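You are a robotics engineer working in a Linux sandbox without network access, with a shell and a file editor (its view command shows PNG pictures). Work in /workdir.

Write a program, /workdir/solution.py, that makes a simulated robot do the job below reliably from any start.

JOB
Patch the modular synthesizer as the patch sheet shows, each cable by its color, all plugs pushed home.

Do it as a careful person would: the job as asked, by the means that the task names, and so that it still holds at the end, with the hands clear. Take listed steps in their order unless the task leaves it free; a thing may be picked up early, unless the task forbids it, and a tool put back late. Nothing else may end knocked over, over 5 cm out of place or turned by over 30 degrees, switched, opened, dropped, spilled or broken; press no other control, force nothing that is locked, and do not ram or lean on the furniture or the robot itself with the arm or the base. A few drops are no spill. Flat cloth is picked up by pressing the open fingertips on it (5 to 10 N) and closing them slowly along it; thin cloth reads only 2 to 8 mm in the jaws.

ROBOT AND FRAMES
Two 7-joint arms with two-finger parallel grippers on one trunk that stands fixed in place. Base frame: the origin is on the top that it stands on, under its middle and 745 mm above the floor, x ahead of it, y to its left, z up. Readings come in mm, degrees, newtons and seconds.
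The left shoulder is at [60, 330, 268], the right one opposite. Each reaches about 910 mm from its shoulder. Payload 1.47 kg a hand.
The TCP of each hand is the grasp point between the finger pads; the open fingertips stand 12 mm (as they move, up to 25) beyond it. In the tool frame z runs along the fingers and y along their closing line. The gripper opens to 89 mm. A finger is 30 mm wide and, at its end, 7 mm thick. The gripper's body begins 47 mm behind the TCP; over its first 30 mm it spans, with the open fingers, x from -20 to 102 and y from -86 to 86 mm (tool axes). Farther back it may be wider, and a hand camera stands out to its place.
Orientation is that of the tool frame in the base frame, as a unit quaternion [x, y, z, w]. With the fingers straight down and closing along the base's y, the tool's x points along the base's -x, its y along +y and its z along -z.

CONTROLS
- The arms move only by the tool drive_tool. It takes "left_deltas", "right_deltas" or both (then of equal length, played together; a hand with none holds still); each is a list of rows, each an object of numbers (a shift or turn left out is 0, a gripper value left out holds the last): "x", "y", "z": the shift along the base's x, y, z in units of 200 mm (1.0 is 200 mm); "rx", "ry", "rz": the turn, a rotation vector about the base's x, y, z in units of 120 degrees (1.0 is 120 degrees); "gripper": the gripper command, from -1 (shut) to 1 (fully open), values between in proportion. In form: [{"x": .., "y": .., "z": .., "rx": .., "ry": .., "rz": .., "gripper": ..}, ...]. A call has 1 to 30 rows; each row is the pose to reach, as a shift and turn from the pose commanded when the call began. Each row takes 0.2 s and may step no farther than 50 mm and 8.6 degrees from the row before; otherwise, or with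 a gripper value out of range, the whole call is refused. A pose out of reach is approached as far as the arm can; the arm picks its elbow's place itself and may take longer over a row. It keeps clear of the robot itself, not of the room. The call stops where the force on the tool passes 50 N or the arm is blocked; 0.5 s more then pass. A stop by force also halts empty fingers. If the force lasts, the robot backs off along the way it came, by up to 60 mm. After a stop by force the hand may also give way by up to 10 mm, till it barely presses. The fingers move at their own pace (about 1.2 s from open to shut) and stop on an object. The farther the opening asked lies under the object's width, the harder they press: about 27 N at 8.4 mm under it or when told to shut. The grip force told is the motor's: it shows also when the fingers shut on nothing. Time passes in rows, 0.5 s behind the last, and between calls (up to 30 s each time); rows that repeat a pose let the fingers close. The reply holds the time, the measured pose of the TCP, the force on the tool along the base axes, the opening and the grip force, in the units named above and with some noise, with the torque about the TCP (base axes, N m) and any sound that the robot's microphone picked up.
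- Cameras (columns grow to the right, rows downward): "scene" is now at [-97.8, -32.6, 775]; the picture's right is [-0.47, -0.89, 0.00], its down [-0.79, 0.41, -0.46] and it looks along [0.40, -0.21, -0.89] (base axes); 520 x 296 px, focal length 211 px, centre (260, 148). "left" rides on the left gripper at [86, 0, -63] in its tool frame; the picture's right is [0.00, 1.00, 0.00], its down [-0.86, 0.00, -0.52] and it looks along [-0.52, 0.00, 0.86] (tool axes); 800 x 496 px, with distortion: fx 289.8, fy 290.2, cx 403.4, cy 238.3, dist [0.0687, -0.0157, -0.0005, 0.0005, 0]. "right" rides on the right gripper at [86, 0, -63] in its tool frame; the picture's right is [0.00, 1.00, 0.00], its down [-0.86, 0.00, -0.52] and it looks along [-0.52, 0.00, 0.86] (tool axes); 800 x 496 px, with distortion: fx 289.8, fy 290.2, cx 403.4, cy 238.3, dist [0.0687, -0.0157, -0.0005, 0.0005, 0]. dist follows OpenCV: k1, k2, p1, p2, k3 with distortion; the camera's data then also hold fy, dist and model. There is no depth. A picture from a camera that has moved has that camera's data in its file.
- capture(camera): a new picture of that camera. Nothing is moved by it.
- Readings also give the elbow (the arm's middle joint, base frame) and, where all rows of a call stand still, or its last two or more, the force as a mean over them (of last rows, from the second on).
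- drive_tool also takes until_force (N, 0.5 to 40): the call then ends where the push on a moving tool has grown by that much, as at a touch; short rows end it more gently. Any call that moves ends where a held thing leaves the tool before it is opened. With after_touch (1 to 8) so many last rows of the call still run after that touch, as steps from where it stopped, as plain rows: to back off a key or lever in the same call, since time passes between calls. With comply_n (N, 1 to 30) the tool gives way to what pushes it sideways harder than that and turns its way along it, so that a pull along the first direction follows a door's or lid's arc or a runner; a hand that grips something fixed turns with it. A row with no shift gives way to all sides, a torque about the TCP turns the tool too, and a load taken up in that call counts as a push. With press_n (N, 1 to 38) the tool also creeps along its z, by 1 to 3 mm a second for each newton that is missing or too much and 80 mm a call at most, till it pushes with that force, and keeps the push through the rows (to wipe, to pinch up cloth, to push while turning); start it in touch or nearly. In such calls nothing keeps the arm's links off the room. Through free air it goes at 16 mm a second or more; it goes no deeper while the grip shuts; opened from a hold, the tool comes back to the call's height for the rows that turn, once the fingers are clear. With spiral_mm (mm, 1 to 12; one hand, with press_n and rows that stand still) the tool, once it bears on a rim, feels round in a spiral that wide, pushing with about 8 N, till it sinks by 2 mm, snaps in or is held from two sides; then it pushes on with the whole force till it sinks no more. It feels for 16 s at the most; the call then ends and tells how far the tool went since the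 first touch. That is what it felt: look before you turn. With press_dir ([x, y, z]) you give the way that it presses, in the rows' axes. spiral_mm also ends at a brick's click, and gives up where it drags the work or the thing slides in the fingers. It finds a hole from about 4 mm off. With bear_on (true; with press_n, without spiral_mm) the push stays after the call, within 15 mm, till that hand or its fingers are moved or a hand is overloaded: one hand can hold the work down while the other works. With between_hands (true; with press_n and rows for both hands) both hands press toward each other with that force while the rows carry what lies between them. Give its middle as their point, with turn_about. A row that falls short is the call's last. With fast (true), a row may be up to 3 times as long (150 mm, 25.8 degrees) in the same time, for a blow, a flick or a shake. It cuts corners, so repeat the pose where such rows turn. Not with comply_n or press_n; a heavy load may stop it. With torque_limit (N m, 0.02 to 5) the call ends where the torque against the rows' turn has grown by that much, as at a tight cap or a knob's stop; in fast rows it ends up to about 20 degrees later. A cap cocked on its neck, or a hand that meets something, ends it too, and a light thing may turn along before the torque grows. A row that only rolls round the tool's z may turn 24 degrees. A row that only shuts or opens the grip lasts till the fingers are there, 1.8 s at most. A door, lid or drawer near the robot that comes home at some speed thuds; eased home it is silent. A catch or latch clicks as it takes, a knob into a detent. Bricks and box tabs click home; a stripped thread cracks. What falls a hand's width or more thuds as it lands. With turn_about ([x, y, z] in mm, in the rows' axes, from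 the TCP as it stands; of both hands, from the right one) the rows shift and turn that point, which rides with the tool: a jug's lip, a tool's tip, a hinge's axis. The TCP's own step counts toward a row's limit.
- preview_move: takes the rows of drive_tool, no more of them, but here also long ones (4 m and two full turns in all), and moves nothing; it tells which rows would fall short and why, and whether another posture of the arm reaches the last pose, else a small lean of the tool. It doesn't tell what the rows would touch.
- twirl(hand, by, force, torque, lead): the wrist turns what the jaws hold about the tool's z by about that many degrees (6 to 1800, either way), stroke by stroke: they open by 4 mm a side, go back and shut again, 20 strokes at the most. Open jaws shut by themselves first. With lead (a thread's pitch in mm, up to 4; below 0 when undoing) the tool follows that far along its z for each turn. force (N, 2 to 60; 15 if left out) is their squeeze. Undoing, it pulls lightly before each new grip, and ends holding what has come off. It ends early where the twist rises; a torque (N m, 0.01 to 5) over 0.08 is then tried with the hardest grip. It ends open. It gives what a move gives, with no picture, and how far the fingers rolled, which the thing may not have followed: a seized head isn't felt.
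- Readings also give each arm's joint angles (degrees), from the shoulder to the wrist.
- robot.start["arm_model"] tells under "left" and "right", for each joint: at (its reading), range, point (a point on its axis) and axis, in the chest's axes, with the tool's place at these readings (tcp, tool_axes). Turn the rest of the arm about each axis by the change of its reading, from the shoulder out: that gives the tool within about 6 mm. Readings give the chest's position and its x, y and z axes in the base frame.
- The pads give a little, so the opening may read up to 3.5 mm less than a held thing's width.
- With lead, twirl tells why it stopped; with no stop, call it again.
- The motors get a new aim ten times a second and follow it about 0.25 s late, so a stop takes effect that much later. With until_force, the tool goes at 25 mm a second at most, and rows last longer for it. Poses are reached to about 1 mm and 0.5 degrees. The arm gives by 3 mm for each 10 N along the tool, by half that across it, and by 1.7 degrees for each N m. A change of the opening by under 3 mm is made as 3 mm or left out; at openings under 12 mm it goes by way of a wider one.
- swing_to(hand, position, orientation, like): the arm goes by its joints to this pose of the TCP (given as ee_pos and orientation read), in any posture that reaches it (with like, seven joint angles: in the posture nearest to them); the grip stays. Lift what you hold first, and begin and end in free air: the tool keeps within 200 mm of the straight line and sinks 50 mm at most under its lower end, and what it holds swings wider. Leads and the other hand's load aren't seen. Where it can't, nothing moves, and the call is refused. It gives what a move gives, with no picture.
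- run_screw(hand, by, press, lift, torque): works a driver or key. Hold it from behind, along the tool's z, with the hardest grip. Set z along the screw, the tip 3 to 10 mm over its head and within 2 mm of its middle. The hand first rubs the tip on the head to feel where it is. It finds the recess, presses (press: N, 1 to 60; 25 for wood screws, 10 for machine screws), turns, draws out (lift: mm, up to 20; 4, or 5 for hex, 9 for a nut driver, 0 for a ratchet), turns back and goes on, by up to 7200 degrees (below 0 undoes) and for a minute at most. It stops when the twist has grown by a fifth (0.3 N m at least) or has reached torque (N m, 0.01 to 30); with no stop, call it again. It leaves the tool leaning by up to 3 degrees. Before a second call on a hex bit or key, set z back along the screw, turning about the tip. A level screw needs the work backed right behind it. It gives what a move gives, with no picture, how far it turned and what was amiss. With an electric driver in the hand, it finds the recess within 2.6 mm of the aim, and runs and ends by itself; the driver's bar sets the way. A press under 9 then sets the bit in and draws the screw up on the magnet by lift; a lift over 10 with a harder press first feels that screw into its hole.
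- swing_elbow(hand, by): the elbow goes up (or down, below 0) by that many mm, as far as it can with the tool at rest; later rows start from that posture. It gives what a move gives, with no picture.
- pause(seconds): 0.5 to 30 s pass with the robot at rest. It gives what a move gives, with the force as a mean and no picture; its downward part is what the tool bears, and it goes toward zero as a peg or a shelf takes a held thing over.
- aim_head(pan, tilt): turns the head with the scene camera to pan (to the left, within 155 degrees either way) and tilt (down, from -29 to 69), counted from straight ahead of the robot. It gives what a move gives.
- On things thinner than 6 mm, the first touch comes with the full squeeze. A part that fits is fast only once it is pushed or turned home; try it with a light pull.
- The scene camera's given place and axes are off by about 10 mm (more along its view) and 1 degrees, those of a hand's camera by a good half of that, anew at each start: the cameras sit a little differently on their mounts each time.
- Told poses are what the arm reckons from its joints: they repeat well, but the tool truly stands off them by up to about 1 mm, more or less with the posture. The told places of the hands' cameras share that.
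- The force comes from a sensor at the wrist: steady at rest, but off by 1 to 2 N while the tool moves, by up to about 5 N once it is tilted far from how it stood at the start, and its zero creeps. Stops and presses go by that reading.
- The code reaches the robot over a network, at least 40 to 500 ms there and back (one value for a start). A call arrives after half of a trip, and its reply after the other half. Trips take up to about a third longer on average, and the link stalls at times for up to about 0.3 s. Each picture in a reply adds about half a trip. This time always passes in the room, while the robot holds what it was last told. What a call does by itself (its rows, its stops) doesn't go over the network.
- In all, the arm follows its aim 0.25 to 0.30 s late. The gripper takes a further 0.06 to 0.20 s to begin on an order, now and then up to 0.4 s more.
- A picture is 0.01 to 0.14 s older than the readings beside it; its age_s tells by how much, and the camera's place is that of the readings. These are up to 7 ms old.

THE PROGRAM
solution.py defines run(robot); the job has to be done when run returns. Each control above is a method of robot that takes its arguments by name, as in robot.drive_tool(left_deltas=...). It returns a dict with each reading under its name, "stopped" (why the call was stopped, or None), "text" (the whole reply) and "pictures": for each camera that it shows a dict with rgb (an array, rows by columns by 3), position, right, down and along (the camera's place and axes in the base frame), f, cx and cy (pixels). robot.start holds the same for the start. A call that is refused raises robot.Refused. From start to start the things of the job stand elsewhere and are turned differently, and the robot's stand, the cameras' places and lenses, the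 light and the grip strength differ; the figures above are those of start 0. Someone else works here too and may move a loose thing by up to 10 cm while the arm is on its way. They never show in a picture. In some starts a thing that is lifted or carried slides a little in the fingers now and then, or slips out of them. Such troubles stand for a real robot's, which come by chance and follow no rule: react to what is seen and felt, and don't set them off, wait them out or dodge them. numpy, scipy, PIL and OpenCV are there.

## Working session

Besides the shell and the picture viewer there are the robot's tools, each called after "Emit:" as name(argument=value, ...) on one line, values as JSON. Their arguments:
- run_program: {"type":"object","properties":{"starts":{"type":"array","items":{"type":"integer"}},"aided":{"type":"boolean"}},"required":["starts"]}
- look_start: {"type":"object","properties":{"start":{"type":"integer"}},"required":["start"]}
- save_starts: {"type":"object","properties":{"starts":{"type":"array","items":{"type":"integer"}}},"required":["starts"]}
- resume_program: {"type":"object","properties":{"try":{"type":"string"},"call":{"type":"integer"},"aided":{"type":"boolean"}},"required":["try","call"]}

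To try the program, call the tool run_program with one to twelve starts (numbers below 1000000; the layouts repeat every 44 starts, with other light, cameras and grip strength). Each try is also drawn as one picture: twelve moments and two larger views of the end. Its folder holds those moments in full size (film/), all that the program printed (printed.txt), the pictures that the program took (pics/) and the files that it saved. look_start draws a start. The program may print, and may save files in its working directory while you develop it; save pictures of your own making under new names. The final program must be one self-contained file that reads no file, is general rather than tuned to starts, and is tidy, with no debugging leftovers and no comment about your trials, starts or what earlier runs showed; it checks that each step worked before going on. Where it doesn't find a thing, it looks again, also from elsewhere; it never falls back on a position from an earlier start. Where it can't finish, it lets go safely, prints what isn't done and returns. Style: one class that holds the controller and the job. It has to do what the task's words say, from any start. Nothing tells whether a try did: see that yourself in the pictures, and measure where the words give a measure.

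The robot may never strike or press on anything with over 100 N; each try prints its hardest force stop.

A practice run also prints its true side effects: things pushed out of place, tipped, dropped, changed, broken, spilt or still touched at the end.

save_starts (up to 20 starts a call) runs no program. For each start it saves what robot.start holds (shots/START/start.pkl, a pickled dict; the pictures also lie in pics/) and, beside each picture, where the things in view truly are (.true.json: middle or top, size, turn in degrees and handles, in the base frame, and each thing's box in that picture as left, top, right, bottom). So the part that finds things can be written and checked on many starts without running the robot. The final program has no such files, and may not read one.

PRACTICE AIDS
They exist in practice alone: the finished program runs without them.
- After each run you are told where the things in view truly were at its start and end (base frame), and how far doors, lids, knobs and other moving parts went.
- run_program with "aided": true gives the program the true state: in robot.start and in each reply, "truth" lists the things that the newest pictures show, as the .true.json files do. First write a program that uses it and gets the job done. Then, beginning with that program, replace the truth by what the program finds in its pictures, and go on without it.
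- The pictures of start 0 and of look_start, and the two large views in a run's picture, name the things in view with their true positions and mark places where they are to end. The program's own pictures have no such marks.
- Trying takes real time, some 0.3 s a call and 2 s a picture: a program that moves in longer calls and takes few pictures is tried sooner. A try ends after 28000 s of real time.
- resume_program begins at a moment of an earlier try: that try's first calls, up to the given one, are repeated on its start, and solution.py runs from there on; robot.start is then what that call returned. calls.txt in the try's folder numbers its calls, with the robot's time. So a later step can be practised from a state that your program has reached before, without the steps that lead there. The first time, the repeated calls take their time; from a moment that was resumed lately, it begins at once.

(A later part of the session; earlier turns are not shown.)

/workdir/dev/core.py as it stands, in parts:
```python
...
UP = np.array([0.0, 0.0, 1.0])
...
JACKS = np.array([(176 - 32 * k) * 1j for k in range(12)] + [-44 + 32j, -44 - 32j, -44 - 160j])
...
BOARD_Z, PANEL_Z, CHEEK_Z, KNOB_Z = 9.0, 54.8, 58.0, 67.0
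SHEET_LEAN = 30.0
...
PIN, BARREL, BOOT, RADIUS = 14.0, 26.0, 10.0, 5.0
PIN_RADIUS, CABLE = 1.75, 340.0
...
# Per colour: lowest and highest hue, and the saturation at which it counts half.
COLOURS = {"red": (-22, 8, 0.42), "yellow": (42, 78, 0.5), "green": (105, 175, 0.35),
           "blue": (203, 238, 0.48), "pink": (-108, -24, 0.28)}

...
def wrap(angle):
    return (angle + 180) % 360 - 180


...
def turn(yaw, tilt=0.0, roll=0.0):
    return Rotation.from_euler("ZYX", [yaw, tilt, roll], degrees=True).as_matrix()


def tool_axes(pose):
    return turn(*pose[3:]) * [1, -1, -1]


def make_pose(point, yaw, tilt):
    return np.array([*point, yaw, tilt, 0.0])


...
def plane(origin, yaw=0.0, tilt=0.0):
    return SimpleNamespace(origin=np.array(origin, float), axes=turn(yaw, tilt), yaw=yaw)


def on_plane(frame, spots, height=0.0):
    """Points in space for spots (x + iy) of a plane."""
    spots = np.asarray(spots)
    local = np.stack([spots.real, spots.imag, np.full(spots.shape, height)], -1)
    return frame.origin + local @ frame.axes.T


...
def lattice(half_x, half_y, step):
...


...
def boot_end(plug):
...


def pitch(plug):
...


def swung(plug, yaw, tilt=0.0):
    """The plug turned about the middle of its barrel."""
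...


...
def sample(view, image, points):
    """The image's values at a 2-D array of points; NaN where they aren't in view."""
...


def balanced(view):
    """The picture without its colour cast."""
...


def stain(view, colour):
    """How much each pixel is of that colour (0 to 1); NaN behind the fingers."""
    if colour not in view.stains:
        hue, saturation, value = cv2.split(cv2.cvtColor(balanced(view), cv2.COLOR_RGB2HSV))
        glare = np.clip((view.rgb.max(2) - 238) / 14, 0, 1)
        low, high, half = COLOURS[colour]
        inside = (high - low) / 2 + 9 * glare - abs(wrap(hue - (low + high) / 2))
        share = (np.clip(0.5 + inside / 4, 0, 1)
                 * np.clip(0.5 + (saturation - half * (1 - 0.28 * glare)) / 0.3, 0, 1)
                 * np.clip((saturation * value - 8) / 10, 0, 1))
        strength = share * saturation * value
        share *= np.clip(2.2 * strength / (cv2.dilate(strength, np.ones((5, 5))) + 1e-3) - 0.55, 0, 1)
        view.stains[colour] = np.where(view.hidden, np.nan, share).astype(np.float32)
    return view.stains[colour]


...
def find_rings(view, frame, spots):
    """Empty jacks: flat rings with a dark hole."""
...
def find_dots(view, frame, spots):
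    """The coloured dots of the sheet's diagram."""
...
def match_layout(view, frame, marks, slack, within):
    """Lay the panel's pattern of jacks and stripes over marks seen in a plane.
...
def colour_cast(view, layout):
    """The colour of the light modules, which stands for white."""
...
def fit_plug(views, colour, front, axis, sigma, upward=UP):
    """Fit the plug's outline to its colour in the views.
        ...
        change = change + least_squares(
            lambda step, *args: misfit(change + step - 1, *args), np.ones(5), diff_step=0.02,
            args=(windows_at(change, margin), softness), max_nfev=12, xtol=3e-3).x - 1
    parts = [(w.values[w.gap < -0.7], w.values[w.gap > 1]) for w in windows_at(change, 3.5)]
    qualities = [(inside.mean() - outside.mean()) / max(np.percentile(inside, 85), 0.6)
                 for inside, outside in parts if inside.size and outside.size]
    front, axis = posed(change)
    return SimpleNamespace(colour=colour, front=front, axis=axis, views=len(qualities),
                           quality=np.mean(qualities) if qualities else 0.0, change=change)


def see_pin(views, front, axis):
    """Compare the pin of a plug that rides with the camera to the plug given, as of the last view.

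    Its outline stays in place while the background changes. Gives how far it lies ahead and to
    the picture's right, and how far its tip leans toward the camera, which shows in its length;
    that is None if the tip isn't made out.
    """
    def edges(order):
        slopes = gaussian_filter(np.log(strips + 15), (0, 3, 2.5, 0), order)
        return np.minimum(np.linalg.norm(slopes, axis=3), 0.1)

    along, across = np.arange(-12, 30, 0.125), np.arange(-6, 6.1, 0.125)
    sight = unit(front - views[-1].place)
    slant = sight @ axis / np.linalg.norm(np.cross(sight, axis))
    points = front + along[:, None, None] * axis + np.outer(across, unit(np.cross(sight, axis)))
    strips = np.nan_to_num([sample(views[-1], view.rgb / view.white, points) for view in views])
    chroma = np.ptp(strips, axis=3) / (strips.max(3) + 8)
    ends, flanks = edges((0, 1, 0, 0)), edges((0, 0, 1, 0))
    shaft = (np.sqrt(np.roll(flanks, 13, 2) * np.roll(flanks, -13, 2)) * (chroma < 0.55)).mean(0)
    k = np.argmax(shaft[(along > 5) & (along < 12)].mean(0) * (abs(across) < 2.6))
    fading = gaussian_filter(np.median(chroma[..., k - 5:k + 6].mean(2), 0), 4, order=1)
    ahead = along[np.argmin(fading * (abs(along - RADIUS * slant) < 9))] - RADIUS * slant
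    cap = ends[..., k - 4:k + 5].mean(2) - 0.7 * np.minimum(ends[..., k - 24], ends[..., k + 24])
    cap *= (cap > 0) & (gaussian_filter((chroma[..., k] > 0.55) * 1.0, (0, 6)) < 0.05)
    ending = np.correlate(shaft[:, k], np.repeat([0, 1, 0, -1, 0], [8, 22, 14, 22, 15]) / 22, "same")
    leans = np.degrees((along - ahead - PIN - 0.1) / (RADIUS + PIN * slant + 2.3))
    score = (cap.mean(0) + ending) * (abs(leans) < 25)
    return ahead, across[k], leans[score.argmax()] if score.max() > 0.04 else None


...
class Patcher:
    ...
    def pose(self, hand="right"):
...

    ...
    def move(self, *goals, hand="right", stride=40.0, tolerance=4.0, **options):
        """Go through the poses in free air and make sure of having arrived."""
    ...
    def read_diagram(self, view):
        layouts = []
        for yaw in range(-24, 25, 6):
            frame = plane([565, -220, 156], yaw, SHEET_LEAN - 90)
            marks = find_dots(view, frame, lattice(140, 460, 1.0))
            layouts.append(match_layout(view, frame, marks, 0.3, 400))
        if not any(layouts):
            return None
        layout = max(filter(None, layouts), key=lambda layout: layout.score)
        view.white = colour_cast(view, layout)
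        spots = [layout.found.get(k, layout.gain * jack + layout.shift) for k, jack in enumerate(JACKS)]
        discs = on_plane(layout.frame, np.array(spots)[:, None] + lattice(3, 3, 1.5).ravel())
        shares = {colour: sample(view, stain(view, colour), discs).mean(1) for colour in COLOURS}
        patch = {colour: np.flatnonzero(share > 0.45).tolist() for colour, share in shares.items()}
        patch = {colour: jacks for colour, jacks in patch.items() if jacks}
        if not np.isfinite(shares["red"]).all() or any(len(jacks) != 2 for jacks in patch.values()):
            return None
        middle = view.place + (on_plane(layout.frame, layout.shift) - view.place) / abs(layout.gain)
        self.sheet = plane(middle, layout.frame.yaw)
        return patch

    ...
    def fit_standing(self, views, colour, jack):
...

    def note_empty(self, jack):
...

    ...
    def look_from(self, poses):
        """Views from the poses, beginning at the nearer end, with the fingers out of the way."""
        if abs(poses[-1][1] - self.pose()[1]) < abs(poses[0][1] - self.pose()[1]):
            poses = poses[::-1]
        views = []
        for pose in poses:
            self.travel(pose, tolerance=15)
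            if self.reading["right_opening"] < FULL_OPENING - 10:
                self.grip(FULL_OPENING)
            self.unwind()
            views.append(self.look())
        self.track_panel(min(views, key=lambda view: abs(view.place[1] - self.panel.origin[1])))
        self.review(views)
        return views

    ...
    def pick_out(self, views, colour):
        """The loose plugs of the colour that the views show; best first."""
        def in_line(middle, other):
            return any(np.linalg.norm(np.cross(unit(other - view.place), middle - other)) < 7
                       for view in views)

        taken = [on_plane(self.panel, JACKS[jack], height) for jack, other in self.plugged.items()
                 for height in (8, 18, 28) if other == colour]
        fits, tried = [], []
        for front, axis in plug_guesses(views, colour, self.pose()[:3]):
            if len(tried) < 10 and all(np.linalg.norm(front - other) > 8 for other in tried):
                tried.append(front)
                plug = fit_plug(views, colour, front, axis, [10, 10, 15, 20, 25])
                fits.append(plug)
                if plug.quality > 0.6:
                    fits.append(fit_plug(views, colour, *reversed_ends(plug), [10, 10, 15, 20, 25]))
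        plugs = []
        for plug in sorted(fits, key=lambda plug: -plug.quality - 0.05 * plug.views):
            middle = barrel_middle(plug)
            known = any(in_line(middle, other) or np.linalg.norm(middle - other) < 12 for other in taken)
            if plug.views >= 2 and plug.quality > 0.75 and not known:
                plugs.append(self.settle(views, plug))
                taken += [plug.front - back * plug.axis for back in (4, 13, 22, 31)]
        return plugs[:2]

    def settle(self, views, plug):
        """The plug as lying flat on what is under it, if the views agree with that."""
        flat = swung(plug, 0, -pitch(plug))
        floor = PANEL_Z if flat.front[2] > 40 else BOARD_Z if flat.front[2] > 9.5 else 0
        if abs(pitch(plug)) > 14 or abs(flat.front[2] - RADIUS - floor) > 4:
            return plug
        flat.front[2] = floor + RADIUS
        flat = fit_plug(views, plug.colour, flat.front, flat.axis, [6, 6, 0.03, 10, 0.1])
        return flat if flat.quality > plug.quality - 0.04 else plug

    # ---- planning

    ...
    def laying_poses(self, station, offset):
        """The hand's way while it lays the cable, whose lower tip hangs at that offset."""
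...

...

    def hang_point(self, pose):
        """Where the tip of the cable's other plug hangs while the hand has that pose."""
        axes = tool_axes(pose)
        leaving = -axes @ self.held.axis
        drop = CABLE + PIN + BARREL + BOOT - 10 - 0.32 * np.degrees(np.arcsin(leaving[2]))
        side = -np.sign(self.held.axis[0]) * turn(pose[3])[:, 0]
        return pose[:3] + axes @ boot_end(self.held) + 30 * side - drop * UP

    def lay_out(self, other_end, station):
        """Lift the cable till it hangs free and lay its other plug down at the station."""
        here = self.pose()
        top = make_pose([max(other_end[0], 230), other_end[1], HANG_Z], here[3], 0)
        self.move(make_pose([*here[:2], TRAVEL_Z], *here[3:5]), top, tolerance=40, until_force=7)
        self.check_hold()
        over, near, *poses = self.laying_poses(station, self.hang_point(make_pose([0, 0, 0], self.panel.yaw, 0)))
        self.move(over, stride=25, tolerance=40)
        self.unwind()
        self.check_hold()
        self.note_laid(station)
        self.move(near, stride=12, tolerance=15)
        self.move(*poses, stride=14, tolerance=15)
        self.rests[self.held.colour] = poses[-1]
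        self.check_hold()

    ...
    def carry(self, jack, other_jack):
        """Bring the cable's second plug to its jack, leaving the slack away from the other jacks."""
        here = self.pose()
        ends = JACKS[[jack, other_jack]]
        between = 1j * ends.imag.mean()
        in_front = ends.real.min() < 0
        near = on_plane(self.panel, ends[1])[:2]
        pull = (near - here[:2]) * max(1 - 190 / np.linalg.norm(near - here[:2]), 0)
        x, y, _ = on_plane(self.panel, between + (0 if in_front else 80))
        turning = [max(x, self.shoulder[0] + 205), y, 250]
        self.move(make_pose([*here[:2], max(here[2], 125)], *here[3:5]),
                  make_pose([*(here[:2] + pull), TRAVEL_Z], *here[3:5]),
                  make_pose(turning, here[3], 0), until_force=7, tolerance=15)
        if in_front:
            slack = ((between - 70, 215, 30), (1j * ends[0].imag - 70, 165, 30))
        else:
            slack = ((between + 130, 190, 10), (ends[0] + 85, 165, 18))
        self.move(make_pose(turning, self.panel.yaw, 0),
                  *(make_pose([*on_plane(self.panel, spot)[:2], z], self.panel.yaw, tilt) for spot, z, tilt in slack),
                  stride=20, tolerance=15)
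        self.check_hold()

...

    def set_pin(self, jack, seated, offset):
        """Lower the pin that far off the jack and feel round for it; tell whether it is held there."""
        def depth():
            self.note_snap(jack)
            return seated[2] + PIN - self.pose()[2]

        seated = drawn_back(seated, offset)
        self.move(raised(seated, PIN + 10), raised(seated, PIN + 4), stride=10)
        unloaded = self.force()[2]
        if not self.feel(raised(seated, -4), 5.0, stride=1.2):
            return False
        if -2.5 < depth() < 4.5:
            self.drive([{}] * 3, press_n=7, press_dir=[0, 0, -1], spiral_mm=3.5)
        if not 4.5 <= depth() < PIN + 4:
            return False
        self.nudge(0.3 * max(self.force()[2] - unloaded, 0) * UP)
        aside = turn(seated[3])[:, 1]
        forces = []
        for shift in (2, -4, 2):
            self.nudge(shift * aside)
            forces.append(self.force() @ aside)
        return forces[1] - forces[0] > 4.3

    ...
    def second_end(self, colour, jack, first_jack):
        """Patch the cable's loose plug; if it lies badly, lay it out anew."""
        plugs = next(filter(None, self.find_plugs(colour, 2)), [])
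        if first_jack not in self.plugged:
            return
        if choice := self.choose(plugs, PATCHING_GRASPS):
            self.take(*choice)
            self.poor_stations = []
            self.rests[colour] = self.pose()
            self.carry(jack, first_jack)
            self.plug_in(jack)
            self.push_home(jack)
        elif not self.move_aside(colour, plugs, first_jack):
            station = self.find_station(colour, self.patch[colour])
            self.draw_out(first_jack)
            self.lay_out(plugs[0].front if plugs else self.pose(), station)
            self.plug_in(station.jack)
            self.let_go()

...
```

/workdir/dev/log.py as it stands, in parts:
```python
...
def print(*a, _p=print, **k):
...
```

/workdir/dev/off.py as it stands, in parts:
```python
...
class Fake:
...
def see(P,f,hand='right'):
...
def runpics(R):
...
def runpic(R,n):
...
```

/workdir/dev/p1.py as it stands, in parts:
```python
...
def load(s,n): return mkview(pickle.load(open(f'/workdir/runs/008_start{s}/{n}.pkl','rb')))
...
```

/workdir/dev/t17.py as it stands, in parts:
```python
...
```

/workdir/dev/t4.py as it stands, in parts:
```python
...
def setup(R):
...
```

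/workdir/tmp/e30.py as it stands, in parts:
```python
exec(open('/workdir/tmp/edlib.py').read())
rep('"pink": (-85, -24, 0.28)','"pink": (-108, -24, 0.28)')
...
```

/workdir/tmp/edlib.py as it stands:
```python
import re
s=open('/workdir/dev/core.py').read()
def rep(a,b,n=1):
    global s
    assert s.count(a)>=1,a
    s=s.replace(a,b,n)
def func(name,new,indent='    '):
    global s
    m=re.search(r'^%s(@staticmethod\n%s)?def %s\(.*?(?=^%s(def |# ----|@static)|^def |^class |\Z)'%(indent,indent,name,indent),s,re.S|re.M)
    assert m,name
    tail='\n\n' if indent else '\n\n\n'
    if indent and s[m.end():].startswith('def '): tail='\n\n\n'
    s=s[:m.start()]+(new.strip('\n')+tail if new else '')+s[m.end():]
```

View /workdir/tmp/m.png

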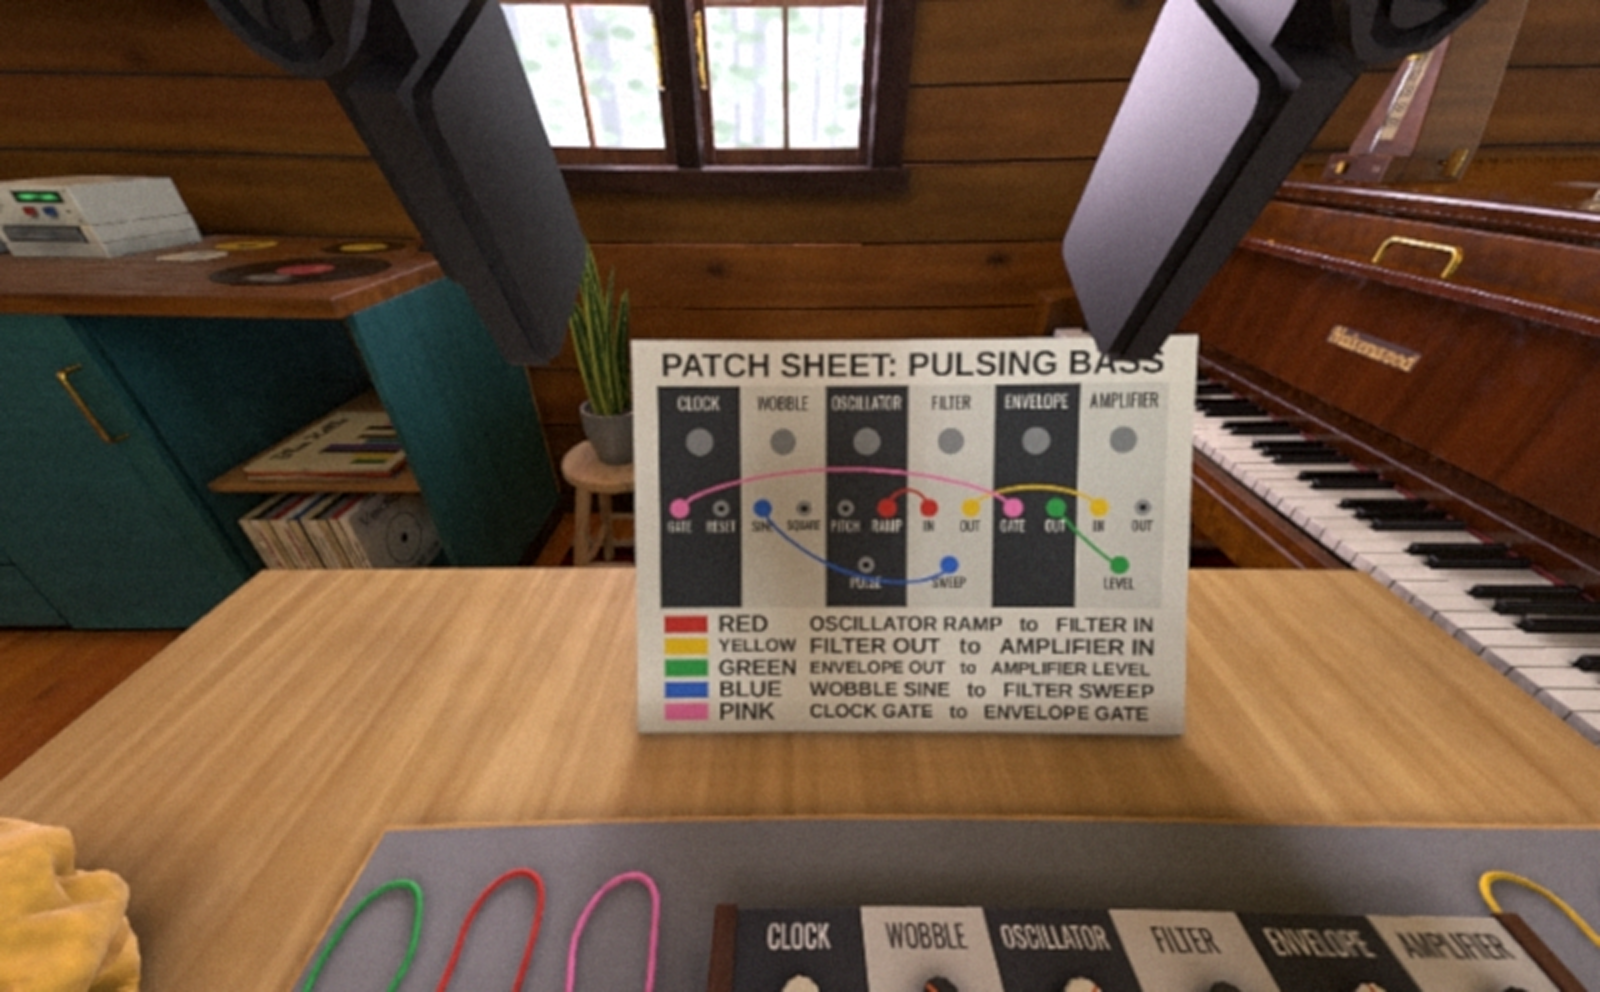

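```bash
cd /workdir && cat > tmp/e31.py <<'EOF'
exec(open('/workdir/tmp/edlib.py').read())
func('review','''
    def review(self, views, colour, jack):
        """Note if the views show the plug to have come out of the jack, or to have stayed in it."""
        frame = plane(on_plane(self.panel, JACKS[jack]), self.panel.yaw)
        barrel = frame.origin + np.arange(10, 26, 2)[None, :, None] * UP
        shares = np.array([sample(view, stain(view, colour), barrel).mean() for view in views])
        shares = shares[np.isfinite(shares)]
        if len(shares) < 2:
            return
        if jack in self.plugged and shares.max() < 0.15:
            if any((abs(find_rings(view, frame, lattice(14, 14, 0.5))) < 3).any() for view in views):
                self.note_empty(jack)
        elif jack not in self.plugged and shares.min() > 0.5:
            plug = self.fit_standing(views, colour, jack)
            if plug.views >= 2 and plug.quality > 0.75:
                self.plugged[jack] = colour
''')
rep('''        self.review(views)
''','''        for colour, jacks in self.patch.items():
            for jack in jacks:
                self.review(views, colour, jack)
''')
rep('''quality=np.mean(qualities) if qualities else 0.0, change=change)''','''quality=np.mean(qualities) if qualities else 0.0)''')
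rep('''        over, near, *poses = self.laying_poses(station, self.hang_point(make_pose([0, 0, 0], self.panel.yaw, 0)))
''','''        over, near, *poses = self.laying_poses(station, self.hanging_tip())
''')
func('hang_point','''
    def hanging_tip(self):
        """Where the tip of the cable's other plug hangs, from the TCP of the upright hand."""
        axes = tool_axes(make_pose([0, 0, 0], self.panel.yaw, 0))
        leaving = -axes @ self.held.axis
        drop = CABLE + PIN + BARREL + BOOT - 10 - 0.32 * np.degrees(np.arcsin(leaving[2]))
        side = -np.sign(self.held.axis[0]) * axes[:, 0]
        return axes @ boot_end(self.held) + 30 * side - drop * UP
''')
rep('''        self.move(make_pose(turning, self.panel.yaw, 0),
                  *(make_pose([*on_plane(self.panel, spot)[:2], z], self.panel.yaw, tilt) for spot, z, tilt in slack),
                  stride=20, tolerance=15)
''','''        poses = [make_pose([*on_plane(self.panel, spot)[:2], z], self.panel.yaw, tilt)
                 for spot, z, tilt in slack]
        self.move(make_pose(turning, self.panel.yaw, 0), *poses, stride=20, tolerance=15)
''')
rep('''    def set_pin(self, jack, seated, offset):
        """Lower the pin that far off the jack and feel round for it; tell whether it is held there."""
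''','''    def set_pin(self, jack, seated, offset):
        """Lower the pin that far off the jack and feel round for it; tell whether it is in.

        A pin that is in resists being moved sideways even when it no longer presses down.
        """
''')
rep('''        if plugs else self.pose(), station)''' if False else '''plugs[0].front if plugs else self.pose(), station)''','''plugs[0].front if plugs else self.pose()[:3], station)''')
open('/workdir/dev/core.py','w').write(s)
EOF
python3 tmp/e31.py; python3 - <<'EOF'
import ast,re
s=open('/workdir/dev/core.py').read(); t=ast.parse(s)
names=set()
for n in ast.walk(t):
    if isinstance(n,(ast.FunctionDef,)): names.add(n.name)
    if isinstance(n,ast.alias): names.add((n.asname or n.name))
for n in t.body:
    if isinstance(n,ast.Assign):
        for x in ast.walk(n.targets[0]):
            if isinstance(x,ast.Name): names.add(x.id)
names|=set(re.findall(r'self\.(\w+) =',s))
for n in sorted(names):
    c=len(re.findall(r'\b%s\b'%n,s))
    if c<2: print('unused',n)
# unused locals / params
for f in ast.walk(t):
    if isinstance(f,ast.FunctionDef):
        st={x.id for x in ast.walk(f) if isinstance(x,ast.Name) and isinstance(x.ctx,ast.Store)}|{a.arg for a in f.args.args}
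        ld={x.id for x in ast.walk(f) if isinstance(x,ast.Name) and isinstance(x.ctx,ast.Load)}
        if st-ld-{'_'}: print(f.name,st-ld-{'_'})
EOF
awk 'length>110{print FILENAME":"NR": "length}' dev/core.py; grep -n "hang_point" dev/*.py | head -3
cd dev; python3 t17.py | head -30; cat > t24.py <<'EOF'
from t4 import *
for R in sorted(glob.glob('/workdir/runs/01[5-8]_*')+glob.glob('/workdir/runs/02[01]*')):
    P,L=setup(R); want=P.patch; M=runpics(R); r=[]
    for n in sorted(M)[:2]:
        r.append(P.read_diagram(see(P,runpic(R,n),'left'))==want)
    print(R[-7:],r,end='; ',flush=True)
EOF
python3 t24.py
```

```text
unused __init__
settle {'self'}
dev/core_v2.py:821:    def hang_point(self, pose):
dev/core_v2.py:837:        offset = self.hang_point(pose)
dev/core_v3.py:855:    def hang_point(self, pose):
359
015_start0 [266, 268, 270] green 0 [([216.0, -609.0, 14.0], 71.0, 90), ([213.0, -596.0, 25.0], 122.0, 54)]
015_start0 [272, 274, 276] green 0 [([216.0, -609.0, 14.0], 71.0, 90), ([213.0, -596.0, 25.0], 122.0, 54)]
015_start0 [284, 286, 288] green 0 [([216.0, -609.0, 14.0], 71.0, 90), ([213.0, -596.0, 25.0], 122.0, 54)]
015_start0 [290, 292, 294] green 1 [([216.0, -609.0, 14.0], 71.0, 90), ([213.0, -596.0, 25.0], 122.0, 54)]
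015_start0 [296, 298, 300] green 0 [([216.0, -609.0, 14.0], 71.0, 90), ([213.0, -596.0, 25.0], 122.0, 54)]
015_start0 [302, 304, 306] green 0 [([216.0, -609.0, 14.0], 71.0, 90), ([213.0, -596.0, 25.0], 122.0, 54)]
015_start0 [308, 310, 312] green 0 [([216.0, -609.0, 14.0], 71.0, 90)]
015_start0 [314, 316, 318] green 0 [([216.0, -609.0, 14.0], 71.0, 90)]
015_start0 [320, 322, 325] green 0 [([216.0, -609.0, 14.0], 71.0, 90)]
015_start0 [336, 338, 340] green 0 [([216.0, -609.0, 14.0], 71.0, 90), ([213.0, -596.0, 25.0], 122.0, 54)]
015_start0 [342, 344, 346] green 0 [([216.0, -609.0, 14.0], 71.0, 90), ([213.0, -596.0, 25.0], 122.0, 54)]
015_start0 [348, 350, 352] green 0 [([216.0, -609.0, 14.0], 71.0, 90), ([213.0, -596.0, 25.0], 122.0, 54)]
015_start0 [354, 356, 358] green 0 [([216.0, -609.0, 14.0], 71.0, 90), ([213.0, -596.0, 25.0], 122.0, 54)]
015_start0 [360, 362, 364] green 0 [([216.0, -609.0, 14.0], 71.0, 90)]
015_start0 [366, 368, 370] green 0 [([216.0, -609.0, 14.0], 71.0, 90)]
015_start0 [372, 374, 376] green 0 [([216.0, -609.0, 14.0], 71.0, 90)]
015_start0 [387, 389, 391] green 0 [([216.0, -609.0, 14.0], 71.0, 90), ([213.0, -596.0, 25.0], 122.0, 54)]
015_start0 [393, 395, 397] green 0 [([216.0, -609.0, 14.0], 71.0, 90), ([213.0, -596.0, 25.0], 122.0, 54)]
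015_start0 [399, 401, 403] green 0 [([216.0, -609.0, 14.0], 71.0, 90), ([213.0, -596.0, 25.0], 122.0, 54)]
015_start0 [405, 407, 409] green 0 [([216.0, -609.0, 14.0], 71.0, 90), ([213.0, -596.0, 25.0], 122.0, 54)]
015_start0 [411, 413, 415] green 0 [([216.0, -609.0, 14.0], 71.0, 90)]
015_start0 [417, 419, 421] green 0 [([216.0, -609.0, 14.0], 71.0, 90)]
015_start0 [423, 425, 427] green 0 [([216.0, -609.0, 14.0], 71.0, 90)]
015_start0 [438, 440, 442] green 0 [([216.0, -609.0, 14.0], 71.0, 90), ([213.0, -596.0, 25.0], 122.0, 54)]
015_start0 [444, 446, 448] green 0 [([216.0, -609.0, 14.0], 71.0, 90), ([213.0, -596.0, 25.0], 122.0, 54)]
015_start0 [450, 452, 454] green 0 [([216.0, -609.0, 14.0], 71.0, 90), ([213.0, -596.0, 25.0], 122.0, 54)]
015_start0 [456, 458, 460] green 0 [([216.0, -609.0, 14.0], 71.0, 90), ([213.0, -596.0, 25.0], 122.0, 54)]
015_start0 [462, 464, 466] green 0 [([216.0, -609.0, 14.0], 71.0, 90)]
015_start0 [468, 470, 472] green 0 [([216.0, -609.0, 14.0], 71.0, 90)]
_start0 [True, True]; _start2 [True, True]; _start3 [True, True]; _start5 [True, True]; _start0 [True, True]; _start2 [True, True]; _start3 [True, True]; _start5 [True, True]; start12 [True, True]; start14 [True, True]; _start8 [True, True]; _start9 [True, True]; _start1 [True, True]; _start4 [True, True]; _start6 [True, True]; _start7 [True, True]; start10 [True, True]; start11 [True, True]; start13 [True, True]; start15 [True, True]; start16 [True, False]; start17 [True, True]; start18 [True, True]; start19 [True, True]; start20 [False, True]; start21 [False, True]; 
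```

```bash
cd /workdir/dev && cat > t25.py <<'EOF'
from t4 import *
import core
ims=[]
for R,k in (('021_start16',1),('021_start20',0),('021_start21',0)):
    R='/workdir/runs/'+R; P,L=setup(R); M=runpics(R); n=sorted(M)[k]
    print(R,re.findall(r'PIC \d+ left',L))
    view=see(P,runpic(R,n),'left'); ims.append(view.rgb[::-1,::-1,::-1][100:400,150:700].astype(np.uint8))
    layouts=[]
    for yaw in range(-24, 25, 6):
        frame = plane([565, -220, 156], yaw, SHEET_LEAN - 90)
        marks = find_dots(view, frame, lattice(140, 460, 1.0))
        layouts.append(match_layout(view, frame, marks, 0.3, 400))
    print([l and round(l.score,1) for l in layouts])
    if not any(layouts): continue
    layout = max(filter(None, layouts), key=lambda layout: layout.score)
    view.white = colour_cast(view, layout); print(view.white,sorted(layout.found))
    spots = [layout.found.get(k, layout.gain * jack + layout.shift) for k, jack in enumerate(JACKS)]
    discs = on_plane(layout.frame, np.array(spots)[:, None] + lattice(3, 3, 1.5).ravel())
    for c in COLOURS: print(c,sample(view, stain(view, c), discs).mean(1))
cv2.imwrite('/workdir/tmp/m.png',np.hstack(ims))
EOF
python3 t25.py
```

```text
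/workdir/runs/021_start16 ['PIC 1 left', 'PIC 2 left', 'PIC 3 left']
[np.float64(12.0), np.float64(12.5), np.float64(13.9), np.float64(16.4), np.float64(18.0), np.float64(16.6), np.float64(12.8), np.float64(11.2), np.float64(10.5)]
[1.07 1.02 0.91] [0, 2, 5, 6, 7, 8, 9, 10, 13, 14]
red [0.25 0.   0.   0.   0.   1.   1.   0.   0.   0.   0.   0.   0.   0.   0.  ]
yellow [0. 0. 0. 0. 0. 0. 0. 1. 0. 0. 1. 0. 0. 0. 0.]
green [0. 0. 0. 0. 0. 0. 0. 0. 0. 1. 0. 0. 0. 0. 1.]
blue [0. 0. 1. 0. 0. 0. 0. 0. 0. 0. 0. 0. 0. 1. 0.]
pink [0.09 0.   0.   0.   0.   0.   0.   0.   1.   0.   0.   0.   0.   0.   0.  ]
/workdir/runs/021_start20 ['PIC 1 left', 'PIC 2 left', 'PIC 3 left']
[np.float64(12.1), np.float64(12.6), np.float64(14.2), np.float64(16.8), np.float64(18.0), np.float64(16.5), np.float64(12.5), np.float64(11.3), np.float64(10.7)]
[1.05 1.   0.95] [0, 2, 5, 6, 7, 8, 9, 10, 13, 14]
red [0.17 0.   0.   0.   0.   1.   1.   0.   0.   0.   0.   0.   0.   0.   0.  ]
yellow [0. 0. 0. 0. 0. 0. 0. 1. 0. 0. 1. 0. 0. 0. 0.]
green [0. 0. 0. 0. 0. 0. 0. 0. 0. 1. 0. 0. 0. 0. 1.]
blue [0. 0. 1. 0. 0. 0. 0. 0. 0. 0. 0. 0. 0. 1. 0.]
pink [0.21 0.   0.   0.   0.   0.   0.   0.   0.98 0.   0.   0.   0.   0.   0.  ]
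/workdir/runs/021_start21 ['PIC 1 left', 'PIC 2 left', 'PIC 3 left']
[np.float64(12.0), np.float64(12.5), np.float64(14.0), np.float64(16.6), np.float64(18.0), np.float64(16.2), np.float64(12.2), np.float64(10.6), np.float64(9.4)]
[1.1 1.  0.9] [0, 2, 5, 6, 7, 8, 9, 10, 13, 14]
red [0.14 0.   0.   0.   0.   1.   1.   0.   0.   0.   0.   0.   0.   0.   0.  ]
yellow [0. 0. 0. 0. 0. 0. 0. 1. 0. 0. 1. 0. 0. 0. 0.]
green [0. 0. 0. 0. 0. 0. 0. 0. 0. 1. 0. 0. 0. 0. 1.]
blue [0. 0. 1. 0. 0. 0. 0. 0. 0. 0. 0. 0. 0. 1. 0.]
pink [0.19 0.   0.   0.   0.   0.   0.   0.   0.99 0.   0.   0.   0.   0.   0.  ]
```

View /workdir/tmp/m.png

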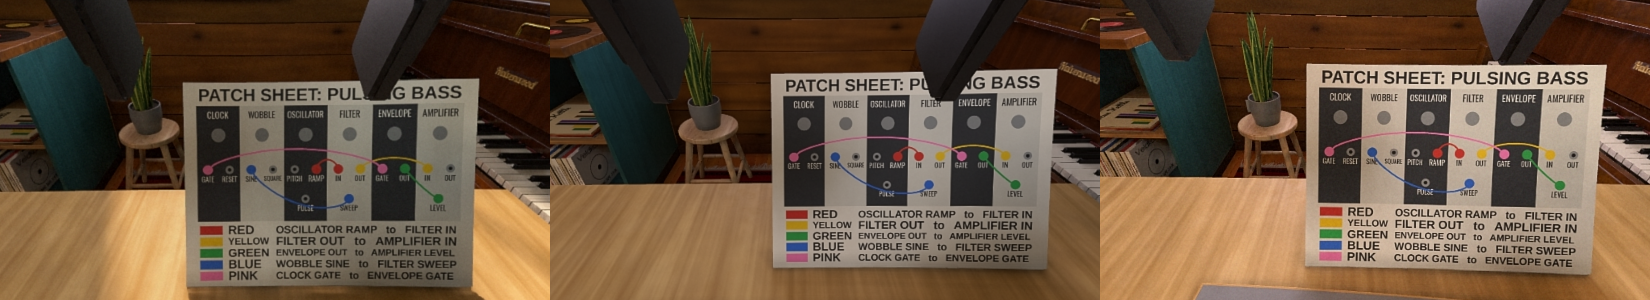

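```bash
cd /workdir/dev && cat > t26.py <<'EOF'
from t4 import *
D={}
for R in sorted(glob.glob('/workdir/runs/01[5-8]_*')+glob.glob('/workdir/runs/02[01]*')):
  P,L=setup(R); M=runpics(R); want={j:c for c,js in P.patch.items() for j in js}
  for n in sorted(M)[:len(re.findall(r'PIC \d+ left',L))]:
    view=see(P,runpic(R,n),'left')
    layouts=[]
    for yaw in range(-12, 13, 6):
        frame = plane([565, -220, 156], yaw, SHEET_LEAN - 90)
        layouts.append(match_layout(view, frame, find_dots(view, frame, lattice(140, 460, 1.0)), 0.3, 400))
    layout = max(filter(None, layouts), key=lambda layout: layout.score)
    view.white = colour_cast(view, layout)
    spots = [layout.found.get(k, layout.gain * jack + layout.shift) for k, jack in enumerate(JACKS)]
    discs = on_plane(layout.frame, np.array(spots)[:, None] + lattice(3, 3, 1.5).ravel())
    hsv=cv2.cvtColor(sample(view,balanced(view),discs).mean(1)[None],cv2.COLOR_RGB2HSV)[0]
    for k in range(15): D.setdefault(want.get(k,'none'),[]).append((wrap(hsv[k,0]),hsv[k,1],hsv[k,2]))
for c,v in D.items():
    v=np.array(v); print(c,len(v),*[np.percentile(v[:,i],[0,5,50,95,100]) for i in range(3)])
pickle.dump(D,open('/workdir/tmp/dots.pkl','wb'))
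EOF
python3 t26.py &
cat > t27.py <<'EOF'
from t4 import *
O=[o for o in pickle.load(open('/workdir/tmp/picks.pkl','rb')) if '015_' not in o['R']]
D={}
for o in O:
    P,L=setup(o['R']); c=o['colour'].split(',')[0]
    for n,f in zip(o['ns'],o['files']):
        d=pickle.load(open(f"{o['R']}/p{n}.pkl",'rb')); d['rgb']=cv2.imread(f)[:,:,::-1].copy(); v=see(P,d); B=np.where(v.hidden[...,None],np.nan,balanced(v)).astype(np.float32)
        for t in o['T']:
            if t[2]>80:
                a=turn(t[1]+90)[:,0]; pts=np.array(t[0])+np.arange(-6,7,2)[None,:,None]*a
                rgb=sample(v,B,pts).mean(1)
                if np.isfinite(rgb).all():
                    h=cv2.cvtColor(rgb[None],cv2.COLOR_RGB2HSV)[0,0]; D.setdefault(c,[]).append((wrap(h[0]),h[1],h[2],sample(v,stain(v,c),pts).mean()))
for c,v in D.items():
    v=np.array(v); print(c,len(v),*[np.percentile(v[:,i],[1,5,50,95,99]) for i in range(4)])
EOF
python3 t27.py > ../tmp/a1.txt; wait; echo; cat ../tmp/a1.txt
```

```text
pink 110 [-40.95 -40.01 -35.95 -25.94 -22.6 ] [0.43 0.45 0.47 0.51 0.53] [124.23 135.17 167.11 209.9  230.22]
none 275 [-167.94 -148.08 -122.81   32.17   48.85] [0.   0.01 0.05 0.12 0.17] [ 49.41  56.68  75.89 102.26 122.59]
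blue 110 [-139.25 -138.96 -138.06 -137.45 -136.9 ] [0.67 0.68 0.72 0.75 0.77] [ 89.88 101.54 143.4  183.84 211.42]
red 110 [1.15 1.59 2.56 3.83 4.19] [0.69 0.7  0.73 0.78 0.79] [ 96.85 102.47 136.83 175.76 191.58]
yellow 110 [43.46 45.51 48.51 50.2  50.98] [0.75 0.77 0.8  0.85 0.87] [116.04 126.25 167.02 204.11 230.74]
green 110 [131.88 133.33 135.68 137.35 138.78] [0.6  0.62 0.65 0.67 0.67] [ 77.35  85.   115.6  144.28 167.98]

blue 216 [-139.46 -138.82 -136.21 -134.86 -134.47] [0.65 0.68 0.73 0.77 0.8 ] [102.85 119.9  176.84 229.18 266.48] [1. 1. 1. 1. 1.]
red 246 [-5.92 -3.92 -0.95  1.46  2.47] [0.57 0.6  0.65 0.71 0.74] [ 95.01 110.57 141.94 197.35 221.56] [0.97 1.   1.   1.   1.  ]
yellow 222 [45.26 46.27 49.46 60.27 67.92] [0.55 0.62 0.76 0.83 0.85] [ 94.77 113.6  161.28 225.83 240.87] [0.88 1.   1.   1.   1.  ]
green 236 [ 36.69 134.69 139.7  146.31 160.6 ] [0.08 0.52 0.63 0.68 0.68] [ 76.42  87.11 130.91 179.75 202.92] [0.01 0.99 1.   1.   1.  ]
pink 201 [-87.56 -78.16 -50.96 -42.55 -40.49] [0.32 0.35 0.44 0.47 0.48] [123.31 137.12 173.05 250.83 265.65] [0.86 0.92 1.   1.   1.  ]
```

```bash
cd /workdir && cat > tmp/e32.py <<'EOF'
exec(open('/workdir/tmp/edlib.py').read())
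rep('"red": (-22, 8, 0.42)','"red": (-17, 8, 0.42)')
rep('"pink": (-108, -24, 0.28)','"pink": (-108, -17, 0.28)')
rep('''def stain(view, colour):''','''def hue_margin(hue, colour):
    """How far the hue lies within the colour's range."""
    low, high, _ = COLOURS[colour]
    return (high - low) / 2 - abs(wrap(hue - (low + high) / 2))


def stain(view, colour):''')
rep('''        low, high, half = COLOURS[colour]
        inside = (high - low) / 2 + 9 * glare - abs(wrap(hue - (low + high) / 2))
        share = (np.clip(0.5 + inside / 4, 0, 1)
                 * np.clip(0.5 + (saturation - half * (1 - 0.28 * glare)) / 0.3, 0, 1)
''','''        share = (np.clip(0.5 + (hue_margin(hue, colour) + 9 * glare) / 4, 0, 1)
                 * np.clip(0.5 + (saturation - COLOURS[colour][2] * (1 - 0.28 * glare)) / 0.3, 0, 1)
''')
rep('''        shares = {colour: sample(view, stain(view, colour), discs).mean(1) for colour in COLOURS}
        patch = {colour: np.flatnonzero(share > 0.45).tolist() for colour, share in shares.items()}
        patch = {colour: jacks for colour, jacks in patch.items() if jacks}
        if not np.isfinite(shares["red"]).all() or any(len(jacks) != 2 for jacks in patch.values()):
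            return None
''','''        dots = sample(view, np.where(view.hidden[..., None], np.nan, balanced(view)), discs).mean(1)
        patch = {}
        for jack, (hue, saturation, _) in enumerate(cv2.cvtColor(dots[None], cv2.COLOR_RGB2HSV)[0]):
            if saturation > 0.3:
                patch.setdefault(max(COLOURS, key=lambda colour: hue_margin(hue, colour)), []).append(jack)
        if not np.isfinite(dots).all() or any(len(jacks) != 2 for jacks in patch.values()):
            return None
''')
rep('''    def settle(self, views, plug):
        """The plug as lying flat on what is under it, if the views agree with that."""
        flat = swung(plug, 0, -pitch(plug))
        floor = PANEL_Z if flat.front[2] > 40 else BOARD_Z if flat.front[2] > 9.5 else 0
        if abs(pitch(plug)) > 14 or abs(flat.front[2] - RADIUS - floor) > 4:
            return plug
        flat.front[2] = floor + RADIUS
        flat = fit_plug(views, plug.colour, flat.front, flat.axis, [6, 6, 0.03, 10, 0.1])
        return flat if flat.quality > plug.quality - 0.04 else plug

''','')
rep('self.settle(views, plug)','settle(views, plug)')
rep('''def see_pin(views''','''def settle(views, plug):
    """The plug as lying flat on what is under it, if the views agree with that."""
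    flat = swung(plug, 0, -pitch(plug))
    floor = PANEL_Z if flat.front[2] > 40 else BOARD_Z if flat.front[2] > 9.5 else 0
    if abs(pitch(plug)) > 14 or abs(flat.front[2] - RADIUS - floor) > 4:
        return plug
    flat.front[2] = floor + RADIUS
    flat = fit_plug(views, plug.colour, flat.front, flat.axis, [6, 6, 0.03, 10, 0.1])
    return flat if flat.quality > plug.quality - 0.04 else plug


def see_pin(views''')
open('/workdir/dev/core.py','w').write(s)
EOF
python3 tmp/e32.py; cd dev; python3 t24.py; (python3 t19.py core 0 > ../tmp/a0.txt 2>&1 & python3 t19.py core 1 > ../tmp/a1.txt 2>&1; wait); cat ../tmp/a?.txt; python3 t20.py core
```

```text
_start0 [True, True]; _start2 [True, True]; _start3 [True, True]; _start5 [True, True]; _start0 [True, True]; _start2 [True, True]; _start3 [True, True]; _start5 [True, True]; start12 [True, True]; start14 [True, True]; _start8 [True, True]; _start9 [True, True]; _start1 [True, True]; _start4 [True, True]; _start6 [True, True]; _start7 [True, True]; start10 [True, True]; start11 [True, True]; start13 [True, True]; start15 [True, True]; start16 [True, True]; start17 [True, True]; start18 [True, True]; start19 [True, True]; start20 [True, True]; start21 [True, True]; 
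Still running in the background as job /tmp/bash_jobs.1000/ad354fa08c3a (pid 9221).
```

```bash
cd /workdir; tail -n +2 /tmp/bash_jobs.1000/ad354fa08c3a/stdout | cut -c1-200; cat /tmp/bash_jobs.1000/ad354fa08c3a/stderr; cp dev/core.py dev/core_v9.py; cat dev/core.py dev/log.py > solution.py; python3 -c "import solution"; rm -f log.txt
```

```text
016_start3 242 red [[0.78, 1.11, 10.41]] best [0.78] false 0.50
017_start14 493 gre [[0.98, 2.4, 0.17]] best [0.98] false 0.74
017_start8 529 gre [[0.98, 2.98, 11.98]] best [0.99] false 0.73
017_start9 439 gre [[0.77, 1.8, 0.15]] best [0.79] false 0.43
017_start9 452 gre [[0.76, 1.97, 0.38]] best [0.79] false 0.42
017_start9 465 gre [[0.76, 2.01, 0.48]] best [0.79] false 0.43
017_start9 504 gre [[0.79, 2.37, 0.21]] best [0.79] false 0.78
017_start9 519 gre [[0.79, 2.51, 0.21]] best [0.8] false 0.78
018_start1 483 gre [] best [-1] false 0.43
018_start1 489 gre [] best [-1] false 0.40
018_start1 495 gre [] best [-1] false 0.35
018_start6 235 blu [[0.79, 1.79, 0.9]] best [0.8] false 0.61
018_start6 623 gre [[0.97, 2.66, 0.16]] best [0.97] false 0.72
018_start6 658 gre [] best [-1] false 0.67
018_start6 664 gre [] best [-1] false 0.74
018_start6 670 gre [[0.75, 4.86, 177.98]] best [0.75] false 0.66
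018_start7 480 gre [[0.99, 1.09, 0.08]] best [0.99] false 0.74
020_start10 617 gre [[0.94, 1.73, 0.35]] best [0.95] false 0.74
020_start11 764 gre [[0.97, 2.05, 179.7]] best [0.98] false 0.79
020_start15 683 gre [[0.98, 1.25, 0.22]] best [0.99] false 0.76
021_start16 544 pin [[0.95, 2.01, 49.13]] best [-1] false 0.42
021_start17 223 red [[0.75, 1.43, 1.28]] best [0.77] false 0.55
021_start21 564 gre [[0.98, 0.18, 0.49]] best [0.98] false 0.73
263 true [0.77 0.82 0.9  0.94 0.96] false [0.42 0.49 0.58 0.68 0.77]
```

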